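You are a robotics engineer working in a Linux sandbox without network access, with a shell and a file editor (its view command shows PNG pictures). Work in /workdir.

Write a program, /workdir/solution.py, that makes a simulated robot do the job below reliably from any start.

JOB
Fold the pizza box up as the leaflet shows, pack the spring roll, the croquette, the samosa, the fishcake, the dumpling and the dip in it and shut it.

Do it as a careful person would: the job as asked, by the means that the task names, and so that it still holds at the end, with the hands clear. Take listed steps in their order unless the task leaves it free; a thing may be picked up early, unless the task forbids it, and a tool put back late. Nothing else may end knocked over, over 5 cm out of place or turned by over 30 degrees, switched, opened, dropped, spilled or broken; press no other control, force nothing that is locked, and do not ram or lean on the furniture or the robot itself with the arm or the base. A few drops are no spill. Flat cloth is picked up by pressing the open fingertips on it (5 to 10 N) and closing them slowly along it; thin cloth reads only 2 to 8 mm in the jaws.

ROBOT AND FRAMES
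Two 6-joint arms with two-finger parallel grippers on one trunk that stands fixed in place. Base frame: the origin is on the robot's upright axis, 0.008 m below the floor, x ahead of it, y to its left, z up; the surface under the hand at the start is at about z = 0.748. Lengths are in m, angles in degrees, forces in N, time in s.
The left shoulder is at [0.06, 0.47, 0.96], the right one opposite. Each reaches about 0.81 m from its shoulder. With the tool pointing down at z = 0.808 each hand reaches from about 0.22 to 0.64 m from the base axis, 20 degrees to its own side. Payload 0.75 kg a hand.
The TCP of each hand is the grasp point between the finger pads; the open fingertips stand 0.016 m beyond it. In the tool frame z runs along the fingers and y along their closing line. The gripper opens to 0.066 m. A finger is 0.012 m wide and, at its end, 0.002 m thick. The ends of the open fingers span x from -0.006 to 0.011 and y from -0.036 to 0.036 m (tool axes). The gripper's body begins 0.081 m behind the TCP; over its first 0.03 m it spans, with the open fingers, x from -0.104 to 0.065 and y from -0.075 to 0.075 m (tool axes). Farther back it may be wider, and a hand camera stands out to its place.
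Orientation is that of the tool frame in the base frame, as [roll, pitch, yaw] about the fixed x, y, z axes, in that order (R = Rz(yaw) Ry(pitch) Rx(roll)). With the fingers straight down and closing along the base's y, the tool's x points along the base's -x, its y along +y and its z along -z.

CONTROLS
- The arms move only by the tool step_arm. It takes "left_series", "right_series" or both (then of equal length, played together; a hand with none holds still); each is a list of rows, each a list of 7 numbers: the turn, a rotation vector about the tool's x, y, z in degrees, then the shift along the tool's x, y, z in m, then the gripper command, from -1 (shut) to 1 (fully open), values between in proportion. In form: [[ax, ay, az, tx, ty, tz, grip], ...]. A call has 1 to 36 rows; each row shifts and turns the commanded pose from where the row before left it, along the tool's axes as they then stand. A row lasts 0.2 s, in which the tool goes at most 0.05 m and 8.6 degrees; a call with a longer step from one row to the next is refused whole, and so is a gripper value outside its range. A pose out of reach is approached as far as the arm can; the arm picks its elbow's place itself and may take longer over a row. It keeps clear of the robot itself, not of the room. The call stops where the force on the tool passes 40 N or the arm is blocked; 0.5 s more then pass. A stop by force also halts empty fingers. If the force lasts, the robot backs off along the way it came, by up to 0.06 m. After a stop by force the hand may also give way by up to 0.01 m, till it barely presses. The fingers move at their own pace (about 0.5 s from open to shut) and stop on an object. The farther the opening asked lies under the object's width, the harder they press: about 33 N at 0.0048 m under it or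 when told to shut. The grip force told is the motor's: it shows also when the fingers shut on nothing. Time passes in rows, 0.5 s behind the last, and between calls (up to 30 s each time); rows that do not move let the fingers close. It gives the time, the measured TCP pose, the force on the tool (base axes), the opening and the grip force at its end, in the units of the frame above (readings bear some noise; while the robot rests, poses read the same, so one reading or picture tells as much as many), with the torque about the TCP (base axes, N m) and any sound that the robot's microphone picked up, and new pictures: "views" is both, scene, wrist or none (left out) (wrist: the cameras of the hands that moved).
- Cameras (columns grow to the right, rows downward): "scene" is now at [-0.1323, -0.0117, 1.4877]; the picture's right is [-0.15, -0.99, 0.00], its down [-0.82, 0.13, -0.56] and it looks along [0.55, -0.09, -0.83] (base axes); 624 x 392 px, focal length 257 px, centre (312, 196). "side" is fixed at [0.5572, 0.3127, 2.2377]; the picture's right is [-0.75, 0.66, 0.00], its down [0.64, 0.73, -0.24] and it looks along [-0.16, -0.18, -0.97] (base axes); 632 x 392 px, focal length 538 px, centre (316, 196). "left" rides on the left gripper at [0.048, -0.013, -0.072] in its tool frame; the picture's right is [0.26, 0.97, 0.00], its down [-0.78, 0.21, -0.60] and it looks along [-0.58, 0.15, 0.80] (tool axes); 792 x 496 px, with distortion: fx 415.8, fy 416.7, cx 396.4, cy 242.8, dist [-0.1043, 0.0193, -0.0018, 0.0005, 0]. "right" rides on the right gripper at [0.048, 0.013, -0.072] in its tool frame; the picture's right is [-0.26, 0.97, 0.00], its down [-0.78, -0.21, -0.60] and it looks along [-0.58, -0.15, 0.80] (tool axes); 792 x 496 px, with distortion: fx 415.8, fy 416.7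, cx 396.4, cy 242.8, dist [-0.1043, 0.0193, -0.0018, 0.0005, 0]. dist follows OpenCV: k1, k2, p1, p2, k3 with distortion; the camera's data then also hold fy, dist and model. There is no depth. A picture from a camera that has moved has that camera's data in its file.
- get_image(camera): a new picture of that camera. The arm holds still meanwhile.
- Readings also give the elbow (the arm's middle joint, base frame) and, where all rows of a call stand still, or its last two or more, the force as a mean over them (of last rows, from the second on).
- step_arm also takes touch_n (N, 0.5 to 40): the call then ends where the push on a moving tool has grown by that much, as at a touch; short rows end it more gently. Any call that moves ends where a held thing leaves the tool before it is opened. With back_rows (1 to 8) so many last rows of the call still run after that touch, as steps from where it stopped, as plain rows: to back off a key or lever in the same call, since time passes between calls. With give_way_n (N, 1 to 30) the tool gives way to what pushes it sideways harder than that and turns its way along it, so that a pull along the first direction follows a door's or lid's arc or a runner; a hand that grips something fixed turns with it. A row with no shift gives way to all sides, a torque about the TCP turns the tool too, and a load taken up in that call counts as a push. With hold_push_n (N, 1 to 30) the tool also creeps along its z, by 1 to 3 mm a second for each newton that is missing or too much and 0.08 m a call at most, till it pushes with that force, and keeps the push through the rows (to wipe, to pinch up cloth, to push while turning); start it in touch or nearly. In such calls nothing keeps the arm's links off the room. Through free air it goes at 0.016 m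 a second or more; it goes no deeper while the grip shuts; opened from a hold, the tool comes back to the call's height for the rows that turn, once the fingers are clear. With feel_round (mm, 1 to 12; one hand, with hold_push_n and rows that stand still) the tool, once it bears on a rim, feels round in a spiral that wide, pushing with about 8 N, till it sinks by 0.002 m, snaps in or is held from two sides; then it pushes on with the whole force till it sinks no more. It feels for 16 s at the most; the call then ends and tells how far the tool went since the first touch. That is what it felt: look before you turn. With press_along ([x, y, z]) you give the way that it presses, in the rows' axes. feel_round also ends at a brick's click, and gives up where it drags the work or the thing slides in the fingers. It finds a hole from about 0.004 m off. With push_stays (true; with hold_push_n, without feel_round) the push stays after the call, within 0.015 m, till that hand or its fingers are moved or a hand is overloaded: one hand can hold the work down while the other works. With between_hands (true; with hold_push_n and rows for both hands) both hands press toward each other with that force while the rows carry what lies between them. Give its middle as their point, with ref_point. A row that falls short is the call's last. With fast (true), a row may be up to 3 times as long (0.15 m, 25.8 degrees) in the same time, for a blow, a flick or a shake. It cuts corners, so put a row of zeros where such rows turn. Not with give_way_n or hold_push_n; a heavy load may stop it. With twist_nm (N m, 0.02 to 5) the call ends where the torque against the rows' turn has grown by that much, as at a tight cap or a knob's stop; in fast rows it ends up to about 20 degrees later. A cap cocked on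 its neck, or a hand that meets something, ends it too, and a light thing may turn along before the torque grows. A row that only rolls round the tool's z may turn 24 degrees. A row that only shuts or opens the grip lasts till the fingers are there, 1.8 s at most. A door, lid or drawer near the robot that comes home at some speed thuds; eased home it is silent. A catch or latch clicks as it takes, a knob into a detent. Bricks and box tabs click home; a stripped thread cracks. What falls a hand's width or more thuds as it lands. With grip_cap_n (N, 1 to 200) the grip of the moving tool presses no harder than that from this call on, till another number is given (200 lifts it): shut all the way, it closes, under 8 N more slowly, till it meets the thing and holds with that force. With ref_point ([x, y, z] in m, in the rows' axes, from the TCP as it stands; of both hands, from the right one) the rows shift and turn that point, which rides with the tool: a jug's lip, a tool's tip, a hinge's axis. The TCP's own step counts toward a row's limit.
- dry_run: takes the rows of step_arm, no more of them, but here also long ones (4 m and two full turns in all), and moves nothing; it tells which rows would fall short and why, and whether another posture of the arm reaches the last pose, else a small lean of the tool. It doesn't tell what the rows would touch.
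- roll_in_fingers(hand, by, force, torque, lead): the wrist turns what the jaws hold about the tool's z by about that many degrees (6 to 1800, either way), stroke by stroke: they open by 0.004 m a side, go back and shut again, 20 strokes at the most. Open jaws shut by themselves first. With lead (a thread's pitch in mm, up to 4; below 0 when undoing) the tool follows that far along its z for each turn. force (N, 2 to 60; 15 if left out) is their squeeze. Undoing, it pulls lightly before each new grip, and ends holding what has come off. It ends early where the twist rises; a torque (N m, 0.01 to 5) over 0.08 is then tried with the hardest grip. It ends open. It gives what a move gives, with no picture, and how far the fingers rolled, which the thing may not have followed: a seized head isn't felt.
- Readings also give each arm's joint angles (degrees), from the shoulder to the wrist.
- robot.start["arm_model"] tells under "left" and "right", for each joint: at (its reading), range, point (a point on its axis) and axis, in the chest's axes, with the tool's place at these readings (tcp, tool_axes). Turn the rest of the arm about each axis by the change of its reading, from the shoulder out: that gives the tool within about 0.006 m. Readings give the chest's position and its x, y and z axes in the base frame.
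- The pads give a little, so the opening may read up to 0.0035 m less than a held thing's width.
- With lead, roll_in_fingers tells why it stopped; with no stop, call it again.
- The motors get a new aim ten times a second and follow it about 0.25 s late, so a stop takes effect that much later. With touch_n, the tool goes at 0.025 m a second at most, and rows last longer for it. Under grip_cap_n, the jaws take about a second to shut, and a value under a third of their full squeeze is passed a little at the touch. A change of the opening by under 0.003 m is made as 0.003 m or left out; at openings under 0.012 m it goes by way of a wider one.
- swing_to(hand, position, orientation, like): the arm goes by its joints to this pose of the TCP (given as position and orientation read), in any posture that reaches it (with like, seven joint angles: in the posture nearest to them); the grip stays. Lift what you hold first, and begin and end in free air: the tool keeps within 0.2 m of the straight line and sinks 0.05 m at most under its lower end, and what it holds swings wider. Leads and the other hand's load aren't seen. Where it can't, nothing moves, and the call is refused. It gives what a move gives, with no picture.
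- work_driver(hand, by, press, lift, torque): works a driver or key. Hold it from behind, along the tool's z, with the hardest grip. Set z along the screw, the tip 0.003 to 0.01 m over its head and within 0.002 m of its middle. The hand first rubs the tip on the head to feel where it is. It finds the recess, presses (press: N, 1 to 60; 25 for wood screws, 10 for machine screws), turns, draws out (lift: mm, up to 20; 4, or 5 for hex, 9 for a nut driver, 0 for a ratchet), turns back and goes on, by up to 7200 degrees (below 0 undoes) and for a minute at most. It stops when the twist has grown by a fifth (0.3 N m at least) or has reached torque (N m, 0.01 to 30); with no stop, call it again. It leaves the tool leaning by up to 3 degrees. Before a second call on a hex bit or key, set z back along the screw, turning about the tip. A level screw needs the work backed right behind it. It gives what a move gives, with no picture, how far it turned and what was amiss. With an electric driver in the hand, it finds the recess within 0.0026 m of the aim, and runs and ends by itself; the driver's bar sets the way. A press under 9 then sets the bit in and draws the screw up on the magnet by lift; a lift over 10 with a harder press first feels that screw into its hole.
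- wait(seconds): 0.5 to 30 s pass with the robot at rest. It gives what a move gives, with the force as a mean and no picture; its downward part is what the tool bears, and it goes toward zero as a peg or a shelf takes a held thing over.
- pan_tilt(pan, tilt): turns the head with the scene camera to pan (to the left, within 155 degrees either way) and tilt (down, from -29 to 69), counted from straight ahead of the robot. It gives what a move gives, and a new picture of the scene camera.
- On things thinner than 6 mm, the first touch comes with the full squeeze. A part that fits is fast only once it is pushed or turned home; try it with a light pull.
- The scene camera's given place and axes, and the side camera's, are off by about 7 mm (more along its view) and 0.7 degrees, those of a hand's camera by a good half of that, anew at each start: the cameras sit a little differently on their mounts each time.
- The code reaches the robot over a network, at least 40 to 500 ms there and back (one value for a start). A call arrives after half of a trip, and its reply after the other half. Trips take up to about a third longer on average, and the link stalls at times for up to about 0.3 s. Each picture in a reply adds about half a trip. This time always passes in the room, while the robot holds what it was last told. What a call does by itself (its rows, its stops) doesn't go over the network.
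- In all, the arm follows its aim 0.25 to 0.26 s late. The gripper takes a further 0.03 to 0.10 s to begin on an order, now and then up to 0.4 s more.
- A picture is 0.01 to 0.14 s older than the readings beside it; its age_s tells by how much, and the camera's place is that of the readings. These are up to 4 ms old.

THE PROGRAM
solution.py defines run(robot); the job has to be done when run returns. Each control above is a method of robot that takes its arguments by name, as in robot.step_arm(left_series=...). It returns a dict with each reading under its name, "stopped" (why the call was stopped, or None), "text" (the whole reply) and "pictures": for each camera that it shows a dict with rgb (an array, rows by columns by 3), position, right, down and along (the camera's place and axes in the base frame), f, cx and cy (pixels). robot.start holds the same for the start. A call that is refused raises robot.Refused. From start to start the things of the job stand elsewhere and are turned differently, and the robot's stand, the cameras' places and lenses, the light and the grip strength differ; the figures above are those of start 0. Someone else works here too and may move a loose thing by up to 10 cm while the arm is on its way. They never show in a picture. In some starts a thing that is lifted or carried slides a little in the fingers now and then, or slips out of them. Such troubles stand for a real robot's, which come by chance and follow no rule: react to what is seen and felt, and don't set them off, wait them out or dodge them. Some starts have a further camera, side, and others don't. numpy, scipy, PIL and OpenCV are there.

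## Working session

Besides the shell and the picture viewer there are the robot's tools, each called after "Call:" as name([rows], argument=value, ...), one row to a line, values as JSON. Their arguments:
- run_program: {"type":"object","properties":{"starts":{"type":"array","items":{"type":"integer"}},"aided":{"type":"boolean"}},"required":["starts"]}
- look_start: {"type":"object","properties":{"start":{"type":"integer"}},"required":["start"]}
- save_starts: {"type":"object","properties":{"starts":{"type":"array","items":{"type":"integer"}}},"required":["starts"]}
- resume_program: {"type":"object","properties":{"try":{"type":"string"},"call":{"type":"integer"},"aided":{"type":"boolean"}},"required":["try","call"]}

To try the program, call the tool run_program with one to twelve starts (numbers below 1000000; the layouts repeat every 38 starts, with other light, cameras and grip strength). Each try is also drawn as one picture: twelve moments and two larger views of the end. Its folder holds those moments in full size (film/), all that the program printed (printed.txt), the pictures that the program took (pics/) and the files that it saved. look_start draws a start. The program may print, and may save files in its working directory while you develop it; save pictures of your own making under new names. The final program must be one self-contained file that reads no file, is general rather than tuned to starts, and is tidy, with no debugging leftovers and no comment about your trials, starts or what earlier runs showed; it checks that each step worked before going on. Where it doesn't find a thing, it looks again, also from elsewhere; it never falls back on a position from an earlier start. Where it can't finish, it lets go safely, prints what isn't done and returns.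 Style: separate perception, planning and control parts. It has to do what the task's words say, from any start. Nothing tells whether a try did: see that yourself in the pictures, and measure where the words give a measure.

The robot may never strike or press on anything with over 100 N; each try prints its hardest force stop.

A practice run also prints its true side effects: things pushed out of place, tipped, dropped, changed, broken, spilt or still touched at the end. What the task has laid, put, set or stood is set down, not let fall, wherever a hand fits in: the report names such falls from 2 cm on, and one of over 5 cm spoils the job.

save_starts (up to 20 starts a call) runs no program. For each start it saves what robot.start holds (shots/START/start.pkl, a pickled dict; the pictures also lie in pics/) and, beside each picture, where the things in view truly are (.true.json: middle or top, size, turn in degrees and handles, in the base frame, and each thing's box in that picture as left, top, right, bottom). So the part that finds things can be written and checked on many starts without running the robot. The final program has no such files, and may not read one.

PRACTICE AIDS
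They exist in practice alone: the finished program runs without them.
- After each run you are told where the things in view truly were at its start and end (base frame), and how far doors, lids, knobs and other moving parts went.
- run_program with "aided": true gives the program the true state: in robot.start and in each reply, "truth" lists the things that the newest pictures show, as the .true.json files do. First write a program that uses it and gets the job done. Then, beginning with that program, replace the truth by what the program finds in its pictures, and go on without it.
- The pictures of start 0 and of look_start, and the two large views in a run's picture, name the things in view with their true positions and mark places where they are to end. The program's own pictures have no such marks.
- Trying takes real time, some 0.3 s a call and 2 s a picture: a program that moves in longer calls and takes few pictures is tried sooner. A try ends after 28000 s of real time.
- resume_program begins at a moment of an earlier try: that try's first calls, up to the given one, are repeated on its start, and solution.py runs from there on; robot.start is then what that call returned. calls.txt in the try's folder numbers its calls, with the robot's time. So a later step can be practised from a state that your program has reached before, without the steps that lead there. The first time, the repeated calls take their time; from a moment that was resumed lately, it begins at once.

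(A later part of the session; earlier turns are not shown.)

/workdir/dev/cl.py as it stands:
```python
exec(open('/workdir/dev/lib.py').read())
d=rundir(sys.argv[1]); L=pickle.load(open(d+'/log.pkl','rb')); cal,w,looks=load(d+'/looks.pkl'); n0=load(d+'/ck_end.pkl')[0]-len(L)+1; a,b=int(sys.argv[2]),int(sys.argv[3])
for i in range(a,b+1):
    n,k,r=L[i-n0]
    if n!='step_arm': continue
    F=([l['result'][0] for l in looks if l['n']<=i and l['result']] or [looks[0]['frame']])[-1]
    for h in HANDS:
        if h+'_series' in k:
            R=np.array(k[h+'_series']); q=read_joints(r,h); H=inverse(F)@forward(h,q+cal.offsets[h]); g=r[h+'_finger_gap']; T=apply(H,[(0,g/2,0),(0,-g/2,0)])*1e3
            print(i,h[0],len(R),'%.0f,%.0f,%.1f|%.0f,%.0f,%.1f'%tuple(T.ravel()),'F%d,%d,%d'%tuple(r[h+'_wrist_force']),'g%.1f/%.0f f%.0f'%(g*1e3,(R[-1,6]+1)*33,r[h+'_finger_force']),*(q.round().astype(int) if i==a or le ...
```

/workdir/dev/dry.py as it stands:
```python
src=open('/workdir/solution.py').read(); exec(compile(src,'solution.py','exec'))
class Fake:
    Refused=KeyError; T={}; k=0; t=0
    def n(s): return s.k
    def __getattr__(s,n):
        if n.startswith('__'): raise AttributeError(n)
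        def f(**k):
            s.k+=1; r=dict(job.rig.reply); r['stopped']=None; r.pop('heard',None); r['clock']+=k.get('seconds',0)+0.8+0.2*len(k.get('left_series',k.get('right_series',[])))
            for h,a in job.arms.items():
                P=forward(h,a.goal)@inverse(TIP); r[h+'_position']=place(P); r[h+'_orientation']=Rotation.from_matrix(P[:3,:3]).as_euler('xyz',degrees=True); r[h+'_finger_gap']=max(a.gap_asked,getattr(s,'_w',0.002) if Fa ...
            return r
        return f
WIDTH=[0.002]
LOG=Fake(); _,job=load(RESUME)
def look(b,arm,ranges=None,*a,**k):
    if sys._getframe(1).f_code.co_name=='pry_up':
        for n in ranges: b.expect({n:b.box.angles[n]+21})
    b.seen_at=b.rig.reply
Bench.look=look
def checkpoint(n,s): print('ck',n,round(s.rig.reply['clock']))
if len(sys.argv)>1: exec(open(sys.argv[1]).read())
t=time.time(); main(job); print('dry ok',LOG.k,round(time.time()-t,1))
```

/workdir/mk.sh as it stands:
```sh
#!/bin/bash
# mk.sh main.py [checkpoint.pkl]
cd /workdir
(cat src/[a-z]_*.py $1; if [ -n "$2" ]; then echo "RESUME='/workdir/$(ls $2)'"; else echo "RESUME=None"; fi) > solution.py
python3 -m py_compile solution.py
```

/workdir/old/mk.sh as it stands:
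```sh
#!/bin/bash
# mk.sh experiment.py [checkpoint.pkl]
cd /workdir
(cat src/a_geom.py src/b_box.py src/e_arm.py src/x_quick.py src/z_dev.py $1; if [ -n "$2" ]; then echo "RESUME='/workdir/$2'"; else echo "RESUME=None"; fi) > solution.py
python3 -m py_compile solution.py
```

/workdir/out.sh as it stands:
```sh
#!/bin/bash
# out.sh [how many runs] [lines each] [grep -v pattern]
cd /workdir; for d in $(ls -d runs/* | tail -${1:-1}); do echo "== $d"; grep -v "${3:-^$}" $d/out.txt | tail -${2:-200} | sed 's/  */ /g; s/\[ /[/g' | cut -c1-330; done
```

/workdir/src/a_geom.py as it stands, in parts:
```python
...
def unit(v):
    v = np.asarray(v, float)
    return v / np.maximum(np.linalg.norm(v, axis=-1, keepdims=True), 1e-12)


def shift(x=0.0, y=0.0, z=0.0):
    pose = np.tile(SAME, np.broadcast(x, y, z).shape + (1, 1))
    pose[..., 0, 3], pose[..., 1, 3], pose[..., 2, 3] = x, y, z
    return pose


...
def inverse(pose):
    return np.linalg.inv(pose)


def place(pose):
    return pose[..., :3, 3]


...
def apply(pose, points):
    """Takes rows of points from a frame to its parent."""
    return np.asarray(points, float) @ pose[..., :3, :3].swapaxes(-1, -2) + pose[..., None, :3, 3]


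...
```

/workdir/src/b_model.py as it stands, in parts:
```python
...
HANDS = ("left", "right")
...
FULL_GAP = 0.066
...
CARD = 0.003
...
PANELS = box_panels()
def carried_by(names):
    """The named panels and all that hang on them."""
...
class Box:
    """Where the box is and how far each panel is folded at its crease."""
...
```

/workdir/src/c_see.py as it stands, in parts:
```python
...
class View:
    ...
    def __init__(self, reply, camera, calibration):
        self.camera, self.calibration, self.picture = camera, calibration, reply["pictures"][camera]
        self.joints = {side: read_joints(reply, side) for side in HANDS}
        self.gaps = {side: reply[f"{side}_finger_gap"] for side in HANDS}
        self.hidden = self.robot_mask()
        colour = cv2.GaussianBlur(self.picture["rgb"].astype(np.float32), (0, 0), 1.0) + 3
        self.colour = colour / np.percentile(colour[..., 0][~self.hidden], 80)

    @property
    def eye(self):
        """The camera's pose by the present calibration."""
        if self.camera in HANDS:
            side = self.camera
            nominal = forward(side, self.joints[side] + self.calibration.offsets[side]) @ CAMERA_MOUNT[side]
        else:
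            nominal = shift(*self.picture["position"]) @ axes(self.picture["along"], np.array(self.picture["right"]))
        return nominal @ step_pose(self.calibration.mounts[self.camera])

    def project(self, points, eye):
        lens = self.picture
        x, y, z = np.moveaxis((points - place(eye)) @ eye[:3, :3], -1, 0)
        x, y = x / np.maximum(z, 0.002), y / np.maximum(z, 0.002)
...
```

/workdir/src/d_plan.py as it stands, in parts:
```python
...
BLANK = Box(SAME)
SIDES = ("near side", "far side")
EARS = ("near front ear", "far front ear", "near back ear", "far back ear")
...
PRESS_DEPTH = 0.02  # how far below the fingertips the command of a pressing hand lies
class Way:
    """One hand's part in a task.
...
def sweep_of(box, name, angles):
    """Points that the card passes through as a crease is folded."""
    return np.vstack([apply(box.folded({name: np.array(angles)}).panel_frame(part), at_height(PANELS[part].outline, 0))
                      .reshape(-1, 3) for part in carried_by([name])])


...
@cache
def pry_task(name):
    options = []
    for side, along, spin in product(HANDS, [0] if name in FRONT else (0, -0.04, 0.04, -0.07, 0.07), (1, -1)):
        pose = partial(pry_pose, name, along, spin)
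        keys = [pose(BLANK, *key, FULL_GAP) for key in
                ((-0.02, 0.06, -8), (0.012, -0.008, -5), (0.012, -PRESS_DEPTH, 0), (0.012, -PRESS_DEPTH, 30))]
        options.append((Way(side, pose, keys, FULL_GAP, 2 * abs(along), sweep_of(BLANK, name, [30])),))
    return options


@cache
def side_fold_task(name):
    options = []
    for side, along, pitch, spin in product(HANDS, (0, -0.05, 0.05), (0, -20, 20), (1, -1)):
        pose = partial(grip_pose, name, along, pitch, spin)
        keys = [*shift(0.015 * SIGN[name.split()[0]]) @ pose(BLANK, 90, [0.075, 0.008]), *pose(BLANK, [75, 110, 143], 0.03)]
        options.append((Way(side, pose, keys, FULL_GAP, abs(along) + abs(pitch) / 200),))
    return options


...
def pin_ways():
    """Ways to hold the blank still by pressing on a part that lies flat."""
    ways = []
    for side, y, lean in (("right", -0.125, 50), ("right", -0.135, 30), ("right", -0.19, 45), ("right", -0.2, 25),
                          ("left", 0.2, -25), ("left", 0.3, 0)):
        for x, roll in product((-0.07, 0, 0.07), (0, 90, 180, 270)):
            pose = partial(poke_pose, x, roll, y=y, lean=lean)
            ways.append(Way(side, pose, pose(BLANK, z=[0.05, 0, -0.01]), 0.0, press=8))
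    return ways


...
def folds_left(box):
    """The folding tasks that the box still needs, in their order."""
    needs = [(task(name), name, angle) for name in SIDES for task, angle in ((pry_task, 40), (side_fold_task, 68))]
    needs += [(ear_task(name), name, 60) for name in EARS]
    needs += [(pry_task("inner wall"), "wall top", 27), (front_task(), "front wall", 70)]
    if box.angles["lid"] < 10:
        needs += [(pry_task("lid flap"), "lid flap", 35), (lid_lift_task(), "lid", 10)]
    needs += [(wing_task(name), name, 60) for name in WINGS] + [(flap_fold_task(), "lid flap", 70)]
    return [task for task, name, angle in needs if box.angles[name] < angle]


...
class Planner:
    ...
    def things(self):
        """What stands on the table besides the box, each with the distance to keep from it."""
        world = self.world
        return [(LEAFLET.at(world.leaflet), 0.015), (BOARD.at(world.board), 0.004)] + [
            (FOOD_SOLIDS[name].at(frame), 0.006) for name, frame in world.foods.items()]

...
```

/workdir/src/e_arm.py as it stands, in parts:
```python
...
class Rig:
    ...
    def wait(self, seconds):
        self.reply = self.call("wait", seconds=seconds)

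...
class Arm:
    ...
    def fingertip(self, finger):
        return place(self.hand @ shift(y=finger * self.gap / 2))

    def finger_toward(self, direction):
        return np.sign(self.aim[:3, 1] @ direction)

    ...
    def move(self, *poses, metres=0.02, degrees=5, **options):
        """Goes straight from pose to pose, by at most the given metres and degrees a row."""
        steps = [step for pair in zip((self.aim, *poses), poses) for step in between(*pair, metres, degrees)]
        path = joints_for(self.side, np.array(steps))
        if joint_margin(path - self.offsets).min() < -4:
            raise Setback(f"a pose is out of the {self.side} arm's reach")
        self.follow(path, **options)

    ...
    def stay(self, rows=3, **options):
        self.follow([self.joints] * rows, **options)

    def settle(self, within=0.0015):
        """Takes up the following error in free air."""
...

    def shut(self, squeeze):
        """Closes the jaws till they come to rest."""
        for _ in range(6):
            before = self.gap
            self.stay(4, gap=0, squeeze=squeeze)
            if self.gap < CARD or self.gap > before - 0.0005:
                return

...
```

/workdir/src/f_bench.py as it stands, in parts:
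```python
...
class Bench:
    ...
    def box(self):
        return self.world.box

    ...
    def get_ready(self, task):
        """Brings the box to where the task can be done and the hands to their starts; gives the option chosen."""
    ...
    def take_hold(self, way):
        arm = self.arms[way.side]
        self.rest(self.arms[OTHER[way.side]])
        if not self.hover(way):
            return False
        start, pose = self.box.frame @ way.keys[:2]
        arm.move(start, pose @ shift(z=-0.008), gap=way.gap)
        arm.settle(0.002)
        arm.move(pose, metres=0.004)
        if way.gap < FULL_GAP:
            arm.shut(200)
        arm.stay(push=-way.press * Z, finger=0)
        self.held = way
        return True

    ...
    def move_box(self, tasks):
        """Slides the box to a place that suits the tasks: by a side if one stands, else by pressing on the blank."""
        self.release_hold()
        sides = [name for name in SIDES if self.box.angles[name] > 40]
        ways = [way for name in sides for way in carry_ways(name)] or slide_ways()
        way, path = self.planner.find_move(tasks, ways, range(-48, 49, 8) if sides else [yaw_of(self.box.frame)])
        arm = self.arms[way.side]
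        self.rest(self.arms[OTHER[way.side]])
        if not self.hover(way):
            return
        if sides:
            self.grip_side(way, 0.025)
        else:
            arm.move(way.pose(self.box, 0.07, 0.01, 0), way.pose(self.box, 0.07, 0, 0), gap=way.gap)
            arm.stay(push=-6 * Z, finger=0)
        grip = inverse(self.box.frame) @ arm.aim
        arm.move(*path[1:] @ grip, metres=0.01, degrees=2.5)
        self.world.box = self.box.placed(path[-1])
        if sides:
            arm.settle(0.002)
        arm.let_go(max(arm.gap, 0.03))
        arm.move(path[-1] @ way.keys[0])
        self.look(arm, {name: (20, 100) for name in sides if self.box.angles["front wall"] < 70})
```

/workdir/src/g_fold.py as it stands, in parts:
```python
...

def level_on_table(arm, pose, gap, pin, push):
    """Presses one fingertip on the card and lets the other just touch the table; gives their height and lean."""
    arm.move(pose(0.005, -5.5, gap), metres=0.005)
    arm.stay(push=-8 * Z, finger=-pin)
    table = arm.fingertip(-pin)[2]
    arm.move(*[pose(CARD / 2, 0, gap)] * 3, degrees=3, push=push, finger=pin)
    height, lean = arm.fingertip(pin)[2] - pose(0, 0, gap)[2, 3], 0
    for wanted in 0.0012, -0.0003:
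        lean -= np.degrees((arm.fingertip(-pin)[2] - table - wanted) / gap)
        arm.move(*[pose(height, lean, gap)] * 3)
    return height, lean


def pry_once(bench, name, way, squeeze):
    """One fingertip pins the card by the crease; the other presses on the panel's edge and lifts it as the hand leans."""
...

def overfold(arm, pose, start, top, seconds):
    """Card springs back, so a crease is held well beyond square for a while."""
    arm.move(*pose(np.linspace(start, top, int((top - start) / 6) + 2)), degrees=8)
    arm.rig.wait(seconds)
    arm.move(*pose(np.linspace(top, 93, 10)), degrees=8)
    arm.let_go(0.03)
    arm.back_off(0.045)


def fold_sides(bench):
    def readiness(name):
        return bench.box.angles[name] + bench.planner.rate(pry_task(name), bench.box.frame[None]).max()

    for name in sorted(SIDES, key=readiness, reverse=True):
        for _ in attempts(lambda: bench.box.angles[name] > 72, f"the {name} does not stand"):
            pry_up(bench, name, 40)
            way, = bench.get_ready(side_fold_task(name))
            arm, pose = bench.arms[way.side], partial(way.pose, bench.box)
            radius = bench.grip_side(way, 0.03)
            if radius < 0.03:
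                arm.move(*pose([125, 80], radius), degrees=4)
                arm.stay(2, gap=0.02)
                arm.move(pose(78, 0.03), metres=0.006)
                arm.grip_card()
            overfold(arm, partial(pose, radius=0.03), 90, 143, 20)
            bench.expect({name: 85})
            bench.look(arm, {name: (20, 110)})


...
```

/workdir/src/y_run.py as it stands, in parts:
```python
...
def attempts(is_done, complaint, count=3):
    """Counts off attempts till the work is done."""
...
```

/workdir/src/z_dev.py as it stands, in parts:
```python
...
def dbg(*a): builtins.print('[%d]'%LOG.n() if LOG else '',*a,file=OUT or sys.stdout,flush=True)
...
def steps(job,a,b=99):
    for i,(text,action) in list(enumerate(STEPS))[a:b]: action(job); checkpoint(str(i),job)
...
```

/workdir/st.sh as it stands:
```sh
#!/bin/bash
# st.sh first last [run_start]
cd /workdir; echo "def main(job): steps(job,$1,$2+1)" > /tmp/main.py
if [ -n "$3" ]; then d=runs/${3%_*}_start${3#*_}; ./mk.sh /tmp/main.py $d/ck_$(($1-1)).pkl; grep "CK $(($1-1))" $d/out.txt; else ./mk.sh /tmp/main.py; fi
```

```bash
cd /workdir; python3 - <<'E'
import sys; sys.path.insert(0,'dev'); from ed import *
span("@cache\ndef pry_task(name):","@cache\ndef side_fold_task",'''@cache
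def pry_task(name, alongs=(0, -0.04, 0.04, -0.07, 0.07)):
    options = []
    for side, along, spin in product(HANDS, alongs, (1, -1)):
        pose = partial(pry_pose, name, along, spin)
        keys = [pose(BLANK, *key, FULL_GAP) for key in
                ((-0.02, 0.06, -8), (0.012, -0.008, -5), (0.012, -PRESS_DEPTH, 0), (0.012, -PRESS_DEPTH, 30))]
        options.append((Way(side, pose, keys, FULL_GAP, 2 * abs(along), sweep_of(BLANK, name, [30])),))
    return options


def ear_root_task(ear):
    """Ways to pry a side up at the root of an ear, whose raised edge gives the finger a better hold."""
    side = PANELS[ear].parent
    return pry_task(side, (0.111 * PANELS[ear].crease[:3, 0] @ PANELS[side].crease[:3, 1],))


@cache
def ear_lift_task(side):
    return [lift + pry for ear in EARS if PANELS[ear].parent == side
            for lift, pry in product(pry_task(ear, (0,)), ear_root_task(ear))]


''')
rep("""    needs = [(task(name), name, angle) for name in SIDES for task, angle in ((pry_task, 40), (side_fold_task, 68))]
""","""    needs = [(task(name), name, angle) for name in SIDES
             for task, angle in ((ear_lift_task, 7), (pry_task, 40), (side_fold_task, 68))]
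""")
span("def level_on_table", "def overfold", '''def pry_once(bench, way):
    """One fingertip pins the card by the crease; the other presses on the panel's edge and lifts it as the hand leans."""
    arm, name = bench.arms[way.side], way.pose.args[0]
    angle, crease = bench.box.angles[name], Box(bench.box.frame).crease(name, 0)
    span = PANELS[name].width * np.cos(np.radians(angle)) + CARD / 2 * np.sin(np.radians(angle))
    inside = min(0.062 - span, 0.015 if angle < 20 else FULL_GAP)
    pose, pin = partial(way.pose, bench.box), arm.finger_toward(-crease[:3, 0])
    leans = np.arange(24, 40, 2)
    ease = bench.planner.ease(way.side, pose(inside, -PRESS_DEPTH, leans, 0.056), FULL_GAP, bench.planner.things())
    squeeze, push = (7, -12 * Z) if name in EARS else (14, -17 * Z - 3 * crease[:3, 0])

    def lean_to(lean, width, **options):
        x, _, z = apply(inverse(crease), arm.fingertip(pin))[0]
        arm.move(*[pose(-x, z, lean, width)] * 3, degrees=2.5, finger=pin, **options)

    lean = -5.5 if name in EARS else -1
    arm.move(pose(inside, 0.05, lean, FULL_GAP), pose(inside, 0.0135, lean, FULL_GAP), gap=FULL_GAP)
    arm.settle()
    if name in EARS:
        arm.move(pose(inside, 0.005, lean, FULL_GAP), metres=0.005)
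        arm.stay(push=-6 * Z, finger=-pin)
        table, lean = arm.fingertip(-pin)[2], 0
        arm.move(*[pose(inside, table + CARD - crease[2, 3], lean, FULL_GAP)] * 3, degrees=3, push=push, finger=pin)
        for wanted in 0.0012, -0.0003:
            lean -= np.degrees((arm.fingertip(-pin)[2] - table - wanted) / FULL_GAP)
            lean_to(lean, FULL_GAP)
    else:
        arm.move(pose(inside, CARD / 2, lean, FULL_GAP), metres=0.005)
        arm.press(push, pin)
    lean_to(lean, FULL_GAP - 0.005, gap=FULL_GAP - 0.016, squeeze=squeeze)
    st=lambda:'[%d g%.1f f%.0f F%d]'%(lean,arm.gap*1e3,bench.rig.reply[arm.side+'_finger_force'],bench.rig.reply[arm.side+'_wrist_force'][2]) #DBG
    s=st() #DBG
    for lean in np.linspace(lean, max(leans[ease > 0], default=22), 6)[1:]:
        lean_to(lean, arm.gap - 0.0005, gap=arm.gap - 0.009, squeeze=squeeze)
        s+=st() #DBG
        if arm.squeeze < 1.5:
            break
    else:
        bench.rig.wait(10)
    dbg(s) #DBG
    arm.move(shift(z=0.003) @ arm.aim, gap=arm.gap + 0.002, push=0)
    arm.move(arm.aim @ shift(y=pin * (arm.gap - FULL_GAP) / 2), metres=0.005, gap=FULL_GAP)
    arm.move(pose(inside, 0.06, 0, FULL_GAP), bench.box.frame @ way.keys[0])
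    bench.look(arm, {part: (0, bench.box.angles[part] + 45) for part in carried_by([name])})


def pry_up(bench, side):
    """Lifts a side off the table; each time its crease keeps a little more of the bend."""
    for _ in attempts(lambda: bench.box.angles[side] > 40, f"the {side} would not come up", 10):
        ear = max(carried_by([side]) - {side}, key=bench.box.angles.get)
        if bench.box.angles[side] > 7:
            task = pry_task(side)
        else:
            task = ear_root_task(ear) if bench.box.angles[ear] > 12 else ear_lift_task(side)
        pry_once(bench, bench.get_ready(task)[0])


''')
rep("pry_up(bench, name, 40)","pry_up(bench, name)")
rep('''    @property
    def balls(self):''','''    @property
    def squeeze(self):
        return self.rig.reply[f"{self.side}_finger_force"]

    @property
    def balls(self):''')
rep('''    def shut(self, squeeze):''','''    def press(self, push, finger=0):
        """Builds up a push on what the fingertips touch, at the depth where they are found to bear."""
        self.stay(push=0.4 * push, finger=finger)
        short = (self.fingertip(finger) - place(self.aim @ shift(y=finger * self.gap / 2))) @ unit(push)
        self.move(*[shift(*short * unit(push)) @ self.aim] * 3, push=push)

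    def shut(self, squeeze):''')
rep("""            arm.move(way.pose(self.box, 0.07, 0.01, 0), way.pose(self.box, 0.07, 0, 0), gap=way.gap)
            arm.stay(push=-6 * Z, finger=0)
""","""            arm.move(way.pose(self.box, 0.07, 0.012, 0), gap=way.gap)
            arm.move(way.pose(self.box, 0.07, CARD / 2, 0), metres=0.004)
            arm.press(-6 * Z)
""")
rep("arm.stay(push=-way.press * Z, finger=0)","arm.press(-way.press * Z)")
rep("z=[0.05, 0, -0.01]","z=[0.05, CARD, -0.01]")
E
cat > /tmp/main.py <<'E'
def main(b): steps(b,1,3)
E
sed -i "s/co_name=='pry_up'/co_name=='pry_once'/; s/for n in ranges: b.expect/for n in [sys._getframe(1).f_locals['name']]: b.expect/" dev/dry.py; sed -i "s/r\[h+'_finger_gap'\]=max/r[h+'_finger_force']=9; r[h+'_finger_gap']=max/" dev/dry.py
./mk.sh /tmp/main.py runs/058_start10/ck_0.pkl; python3 dev/dry.py 2>&1 | grep -v " F" | cut -c1-150 | tail -22
```

```text
[1] ready l[ffe,0,-1] l[fs,-0.111,1]
[18] ready l[fs,-0.111,1]
[33] ready l[fs,0,1]
[47] MOVE l[fs,0,0,1] to 262 250 16
[56] ready l[fs,-0.05,-20,1]
[69] MOVE l[fs,-0.05,0,-1] to 394 425 -24
[78] ready l[nbe,0,1] l[ns,-0.111,1]
[95] ready l[ns,-0.111,1]
[110] ready l[ns,-0.07,1]
[125] ready l[ns,0,-20,1]
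ck 1 474
[138] MOVE l[fs,-0.05,0,-1] to 358 375 0
[155] ready l[nfe,-0.005,-90,-1,0.04] r[-0.07,270,-0.19,45]
[163] ready l[ffe,0.005,90,-1,0.04] r[-0.07,270,-0.19,45]
[171] ready l[nbe,0.005,90,1,0.04] r[-0.07,270,-0.19,45]
[179] ready l[fbe,-0.005,-90,1,0.04] r[-0.07,270,-0.19,45]
ck 2 667
dry ok 186 4.3
```

```bash
cd /workdir; ./st.sh 1 1 058_10
```

```text
[58] CK 0 t=114 real=88
```

Call:
resume_program(try="058_start10", call=58, aided=true)

```text
start 10: the program ran to its end; ended at 691 s after 346 calls; force stops 0; side effects: none; picture: runs/067_start10/film.png
truly, at the start (base frame, m): pizza box middle [0.253, 0.247, 0.742], turned 2.0 degrees; spring roll middle [0.339, -0.047, 0.762], turned -157.0 degrees; pizza box inside top [0.253, 0.248, 0.743], turned 2.0 degrees; croquette middle [0.324, -0.124, 0.763], turned -166.0 degrees; samosa middle [0.41, -0.11, 0.761], turned -151.0 degrees; fishcake middle [0.345, -0.201, 0.759], turned -161.0 degrees; dumpling middle [0.43, -0.188, 0.763], turned -169.0 degrees; dip middle [0.415, -0.267, 0.766], turned -146.0 degrees; pizza box wall top middle [0.258, 0.086, 0.742], turned to -0.0 degrees (shut 90.0, open 0.0); pizza box front wall middle [0.257, 0.114, 0.742], turned to -0.0 degrees (shut 90.0, open 0.0); pizza box inner wall middle [0.259, 0.057, 0.742], turned to 0.0 degrees (shut 90.0, open 0.0); pizza box right front ear middle [0.384, 0.118, 0.742], turned to -0.0 degrees (shut 90.0, open 0.0); chopping board middle [0.378, -0.158, 0.745], turned -161.0 degrees; pizza box left front ear middle [0.13, 0.11, 0.742], turned to -0.0 degrees (shut 90.0, open 0.0); pizza box right side middle [0.38, 0.251, 0.742], turned to 0.0 degrees (shut 90.0, open 0.0); pizza box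 left side middle [0.126, 0.243, 0.742], turned to -0.0 degrees (shut 90.0, open 0.0)
truly, at the end (base frame, m): pizza box middle [0.448, 0.406, 0.742], turned -22.0 degrees; spring roll middle [0.339, -0.047, 0.762], turned -157.0 degrees; pizza box inside top [0.449, 0.407, 0.744], turned -22.0 degrees; croquette middle [0.324, -0.124, 0.763], turned -166.0 degrees; samosa middle [0.41, -0.11, 0.761], turned -151.0 degrees; fishcake middle [0.345, -0.201, 0.759], turned -161.0 degrees; dumpling middle [0.43, -0.188, 0.763], turned -169.0 degrees; dip middle [0.415, -0.267, 0.766], turned -146.0 degrees; pizza box left side middle [0.351, 0.445, 0.768], turned to 83.4 degrees (shut 90.0, open 0.0); pizza box left front ear middle [0.301, 0.322, 0.767], turned to -1.1 degrees (shut 90.0, open 0.0); pizza box left back ear middle [0.4, 0.568, 0.767], turned to -2.2 degrees (shut 90.0, open 0.0); pizza box front wall middle [0.399, 0.283, 0.742], turned to 0.3 degrees (shut 90.0, open 0.0); pizza box wall top middle [0.388, 0.256, 0.742], turned to 0.7 degrees (shut 90.0, open 0.0); pizza box back wall middle [0.498, 0.528, 0.742], turned to -0.0 degrees (shut 90.0, open 0.0); pizza box right side middle [0.545, 0.367, 0.768], turned to 84.1 degrees (shut 90.0, open 0.0); pizza box inner wall middle [0.377, 0.23, 0.743], turned to 0.9 degrees (shut 90.0, open 0.0)
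truly, parts that move: pizza box wall top turns from 90 (shut) to 0 (open) degrees: -0 at the start, -0 to 1.2 on the way, 0.7 at the end; pizza box front wall turns from 90 (shut) to 0 (open) degrees: -0 at the start, -0 to 0.9 on the way, 0.3 at the end; pizza box inner wall turns from 90 (shut) to 0 (open) degrees: 0 at the start, 0 to 1.4 on the way, 0.9 at the end; pizza box right front ear turns from 90 (shut) to 0 (open) degrees: -0 at the start, -15.2 to 40.3 on the way, -2.2 at the end; pizza box left front ear turns from 90 (shut) to 0 (open) degrees: -0 at the start, -8.1 to 0.3 on the way, -1.1 at the end; pizza box right side turns from 90 (shut) to 0 (open) degrees: 0 at the start, 0 to 142.5 on the way, 84.1 at the end; pizza box left side turns from 90 (shut) to 0 (open) degrees: -0 at the start, -0.1 to 139.8 on the way, 83.4 at the end; pizza box back wall turns from 90 (shut) to 0 (open) degrees: -0 at the start, -0.1 to 0.2 on the way, -0 at the end
```

```bash
cd /workdir; ./out.sh 1
```

```text
== runs/067_start10
[63] look 0 box 253 243 y1.7 err 0 -4 0 -0.3 t0
[63] ready l[ffe,0,-1] l[fs,-0.111,1]
[80] [-2 g63.0 f6 F13][5 g62.7 f6 F12][13 g62.3 f5 F13][21 g58.4 f5 F10][29 g57.2 f6 F13][38 g57.1 f6 F13]
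[87] look 1 box 253 246 y1.7 err 0 -3 0 -0.3 t0 ffe=18/20
[92] look 2 box 253 244 y1.7 err 0 -5 0 -0.3 t0
[92] ready l[fs,-0.111,1]
[101] [-1 g59.6 f12 F16][6 g59.2 f11 F17][14 g58.5 f12 F18][22 g48.1 f0 F20]
[108] look 3 box 247 245 y0.8 err 0 -4 0 -0.2 t0 fs=6/5 ffe=19/21 fbe=-2/0
[108] ready l[fs,-0.111,1]
[120] [-1 g60.4 f12 F17][6 g52.2 f2 F16][14 g45.1 f8 F16][22 g44.9 f12 F20][30 g44.8 f12 F21][38 g44.7 f12 F25]
[127] look 4 box 242 247 y1.5 err 0 -3 0 -0.5 t0 fs=21/19 ffe=20/21 fbe=-1/0
[132] look 5 box 243 248 y1.4 err 1 -2 0 -0.6 t0
[132] ready l[fs,0,1]
[145] [-1 g60.6 f12 F17][6 g52.2 f2 F15][14 g46.6 f8 F15][22 g43.5 f13 F21][30 g43.5 f13 F21][38 g43.5 f13 F25]
[152] look 6 FAIL the far back ear was not seen clearly box 243 248 y1.4 err 11 -2 0 0.4 t0 fs=21/34 ffe=20/21 fbe=-1/0
[157] look 7 FAIL the far back ear was not seen clearly box 243 248 y1.4 err 11 -2 0 0.4 t0 fs=21/34 ffe=20/21 fbe=-1/0
[161] look 8 box 232 248 y1.3 err 0 -2 0 0.3 t0 fs=33/34 ffe=21/21 fbe=1/0
[167] look 9 box 232 248 y1.3 err 0 -2 0 0.3 t0
[167] ready l[fs,0,1]
[176] [-1 g52.2 f6 F19][6 g44.3 f2 F23][14 g36.0 f2 F26][22 g27.3 f1 F22]
[183] look 10 FAIL the far back ear was not seen clearly box 232 248 y1.3 err 18 -1 0 0.3 t0 fs=33/46 ffe=21/21 fbe=1/0
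[188] look 11 FAIL the far back ear was not seen clearly box 232 248 y1.3 err 18 -1 0 0.3 t0 fs=33/46 ffe=21/21 fbe=1/0
[192] look 12 FAIL the far back ear was not seen clearly box 232 248 y1.3 err 18 -1 0 0.3 t0 fs=33/46 ffe=21 fbe=1/0
[196] look 13 box 217 249 y0.6 err 3 0 0 -0.4 t0 fs=48/46 ffe=17 fbe=6/0
[196] MOVE l[fs,-0.05,0,1] to 382 425 -24
[201] look 14 box 216 248 y0.3 err 2 -1 0 -0.7 t0
[206] grip gap 0.004
[213] look 15 box 363 431 y-24.6 err 2 1 0 -0.6 t0 fs=45/48
[218] look 16 box 362 429 y-24.6 err 1 -1 0 -0.6 t0
[218] ready l[fs,-0.05,-20,1]
[223] grip gap 0.0047
[236] look 17 box 371 429 y-25.3 err 3 1 0 -0.3 t0 fs=83/85 !ffe=17/-2 !fbe=6/-1
[236] MOVE l[fs,-0.05,0,-1] to 394 425 -24
[241] look 18 box 372 430 y-25.3 err 4 2 0 -0.3 t0 !ffe=17/-2 !fbe=6/-1
[253] look 19 box 391 424 y-23.5 err 4 2 0 -0.5 t0 fs=84/85 !ffe=17/-2 !fbe=6/-1
[258] look 20 box 391 419 y-23.4 err 4 -3 0 -0.4 t0 !fbe=6/-1
[258] ready l[nbe,0,1] l[ns,-0.111,1]
[275] [-2 g59.0 f6 F11][5 g58.7 f6 F7][13 g56.1 f6 F5][21 g56.0 f5 F10][29 g55.9 f5 F20][38 g55.8 f6 F17]
[282] look 21 box 392 421 y-22.7 err 4 -3 0 -0.7 t0 nbe=22/21 !fbe=6/-1
[287] look 22 box 392 422 y-22.6 err 4 -2 0 -0.6 t0 !fbe=6/-1
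[287] ready l[ns,-0.111,1]
[295] [-1 g55.2 f11 F16][6 g54.8 f12 F22][14 g54.2 f13 F24][22 g44.8 f0 F15]
[302] look 23 box 396 422 y-22.5 err 4 -1 0 -0.5 t0 ns=7/7 nfe=-3/0 nbe=23/22 !fbe=6/-1
[302] ready l[ns,-0.111,1]
[316] [-1 g57.8 f13 F21][6 g57.1 f12 F27][14 g56.3 f11 F27][22 g52.8 f9 F23][30 g47.2 f8 F24][38 g44.5 f12 F19]
[323] look 24 box 404 419 y-21.9 err 5 -3 0 0.1 t0 ns=21/22 nfe=-3/0 nbe=25/22 !fbe=6/-1
[328] look 25 box 403 420 y-21.9 err 4 -2 0 0.1 t0 !fbe=6/-1
[328] ready l[ns,-0.07,1]
[338] [-1 g59.0 f13 F27][6 g57.8 f11 F24][14 g56.0 f12 F25][22 g46.4 f0 F23]
[345] look 26 box 415 416 y-21.9 err 4 -2 0 0.1 t0 ns=23/24 nfe=-5/0 nbe=23/22 !fbe=6/-1
[345] ready l[ns,-0.07,1]
[358] [-1 g57.3 f13 F22][6 g56.1 f12 F20][14 g45.6 f4 F16][22 g42.9 f13 F18][30 g42.7 f13 F20][38 g42.3 f11 F21]
[365] look 27 box 428 412 y-22.2 err 4 -2 0 -0.2 t0 ns=35/36 nfe=-4/0 nbe=23/22 !fbe=6/-1
[365] ready l[ns,-0.07,1]
[373] [-1 g51.8 f4 F20][6 g43.6 f2 F17][14 g34.8 f1 F16]
[380] look 28 box 449 408 y-22.0 err 4 -1 0 0.0 t0 ns=41/40 nfe=-6/0 nbe=21/22 !fbe=6/-1
[386] look 29 box 449 409 y-22.0 err 4 0 0 -0.0 t0
[386] ready l[ns,0,20,-1]
[404] look 30 box 452 407 y-22.3 err 4 1 0 -0.3 t0 ns=84/83 !nbe=21/-2
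[404] CK 1 t=691 real=679
[404] CK end t=691 real=679
```

```bash
cd /workdir; python3 dev/cl.py 067_10 135 149; python3 dev/cl.py 067_10 331 339;  python3 dev/cl.py 067_10 170 176
```

```text
135 l 1 154,-1,13.0|88,-1,14.0 F4,-3,-2 g65.9/66 f0 -36 26 114 0 41 56 
136 l 3 153,0,1.1|88,0,2.3 F0,2,5 g65.9/66 f0 
137 l 3 153,0,1.2|88,0,2.2 F2,1,13 g65.8/66 f0 
138 l 3 152,0,1.6|88,0,2.5 F3,0,18 g64.8/66 f0 
139 l 3 148,0,1.3|88,0,2.4 F4,-1,17 g60.6/50 f12 
140 l 6 143,1,8.6|91,0,2.7 F7,-2,15 g52.2/52 f2 
141 l 6 139,2,14.3|93,1,2.7 F8,0,15 g46.6/43 f8 
142 l 6 135,2,19.9|95,2,3.3 F3,1,21 g43.5/38 f13 
143 l 6 132,2,25.3|94,2,3.6 F2,1,21 g43.5/34 f13 
144 l 6 129,2,30.0|94,2,3.4 F3,2,25 g43.5/34 f13 
146 l 1 125,0,31.7|90,1,4.1 F1,-1,-5 g45.3/45 f0 
147 l 3 144,-0,45.5|92,0,5.1 F-1,0,-3 g66.0/66 f0 
148 l 10 186,0,51.3|121,0,60.2 F-4,3,1 g66.0/66 f0 
331 l 1 -154,70,11.5|-88,70,12.5 F3,2,-3 g66.0/66 f0 14 13 140 0 26 -50 
332 l 3 -153,70,1.5|-88,70,2.8 F-2,0,11 g65.5/66 f0 
333 l 3 -153,70,1.3|-88,70,2.6 F-5,0,22 g65.0/66 f0 
334 l 3 -153,70,1.4|-88,70,2.7 F-3,1,20 g65.2/66 f0 
335 l 3 -148,70,1.6|-89,70,2.5 F-10,0,27 g59.0/50 f13 
336 l 6 -146,70,9.3|-89,70,2.6 F-7,0,24 g57.8/50 f11 
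337 l 6 -143,71,16.6|-89,70,2.7 F-8,0,25 g56.0/49 f12 
338 l 6 -136,70,21.1|-94,70,3.1 F-7,1,23 g46.4/47 f0 
339 l 1 -135,70,25.3|-89,70,6.8 F0,0,-4 g49.3/48 f0 
170 l 3 150,-1,1.4|84,-1,2.6 F-4,3,6 g66.0/66 f0 -37 27 117 0 38 55 
171 l 3 150,-1,1.4|84,-1,2.6 F-1,2,17 g66.0/66 f0 
172 l 3 149,-1,1.3|84,-1,2.6 F1,1,18 g65.5/66 f0 
173 l 3 138,-1,1.2|86,-1,2.6 F0,0,19 g52.2/50 f6 
174 l 6 130,-0,7.5|86,-0,2.6 F1,0,23 g44.3/43 f2 
175 l 6 121,-0,11.5|87,-0,2.7 F-1,1,26 g36.0/35 f2 
176 l 6 112,-0,13.0|86,-0,2.8 F-2,1,22 g27.3/27 f1 
```

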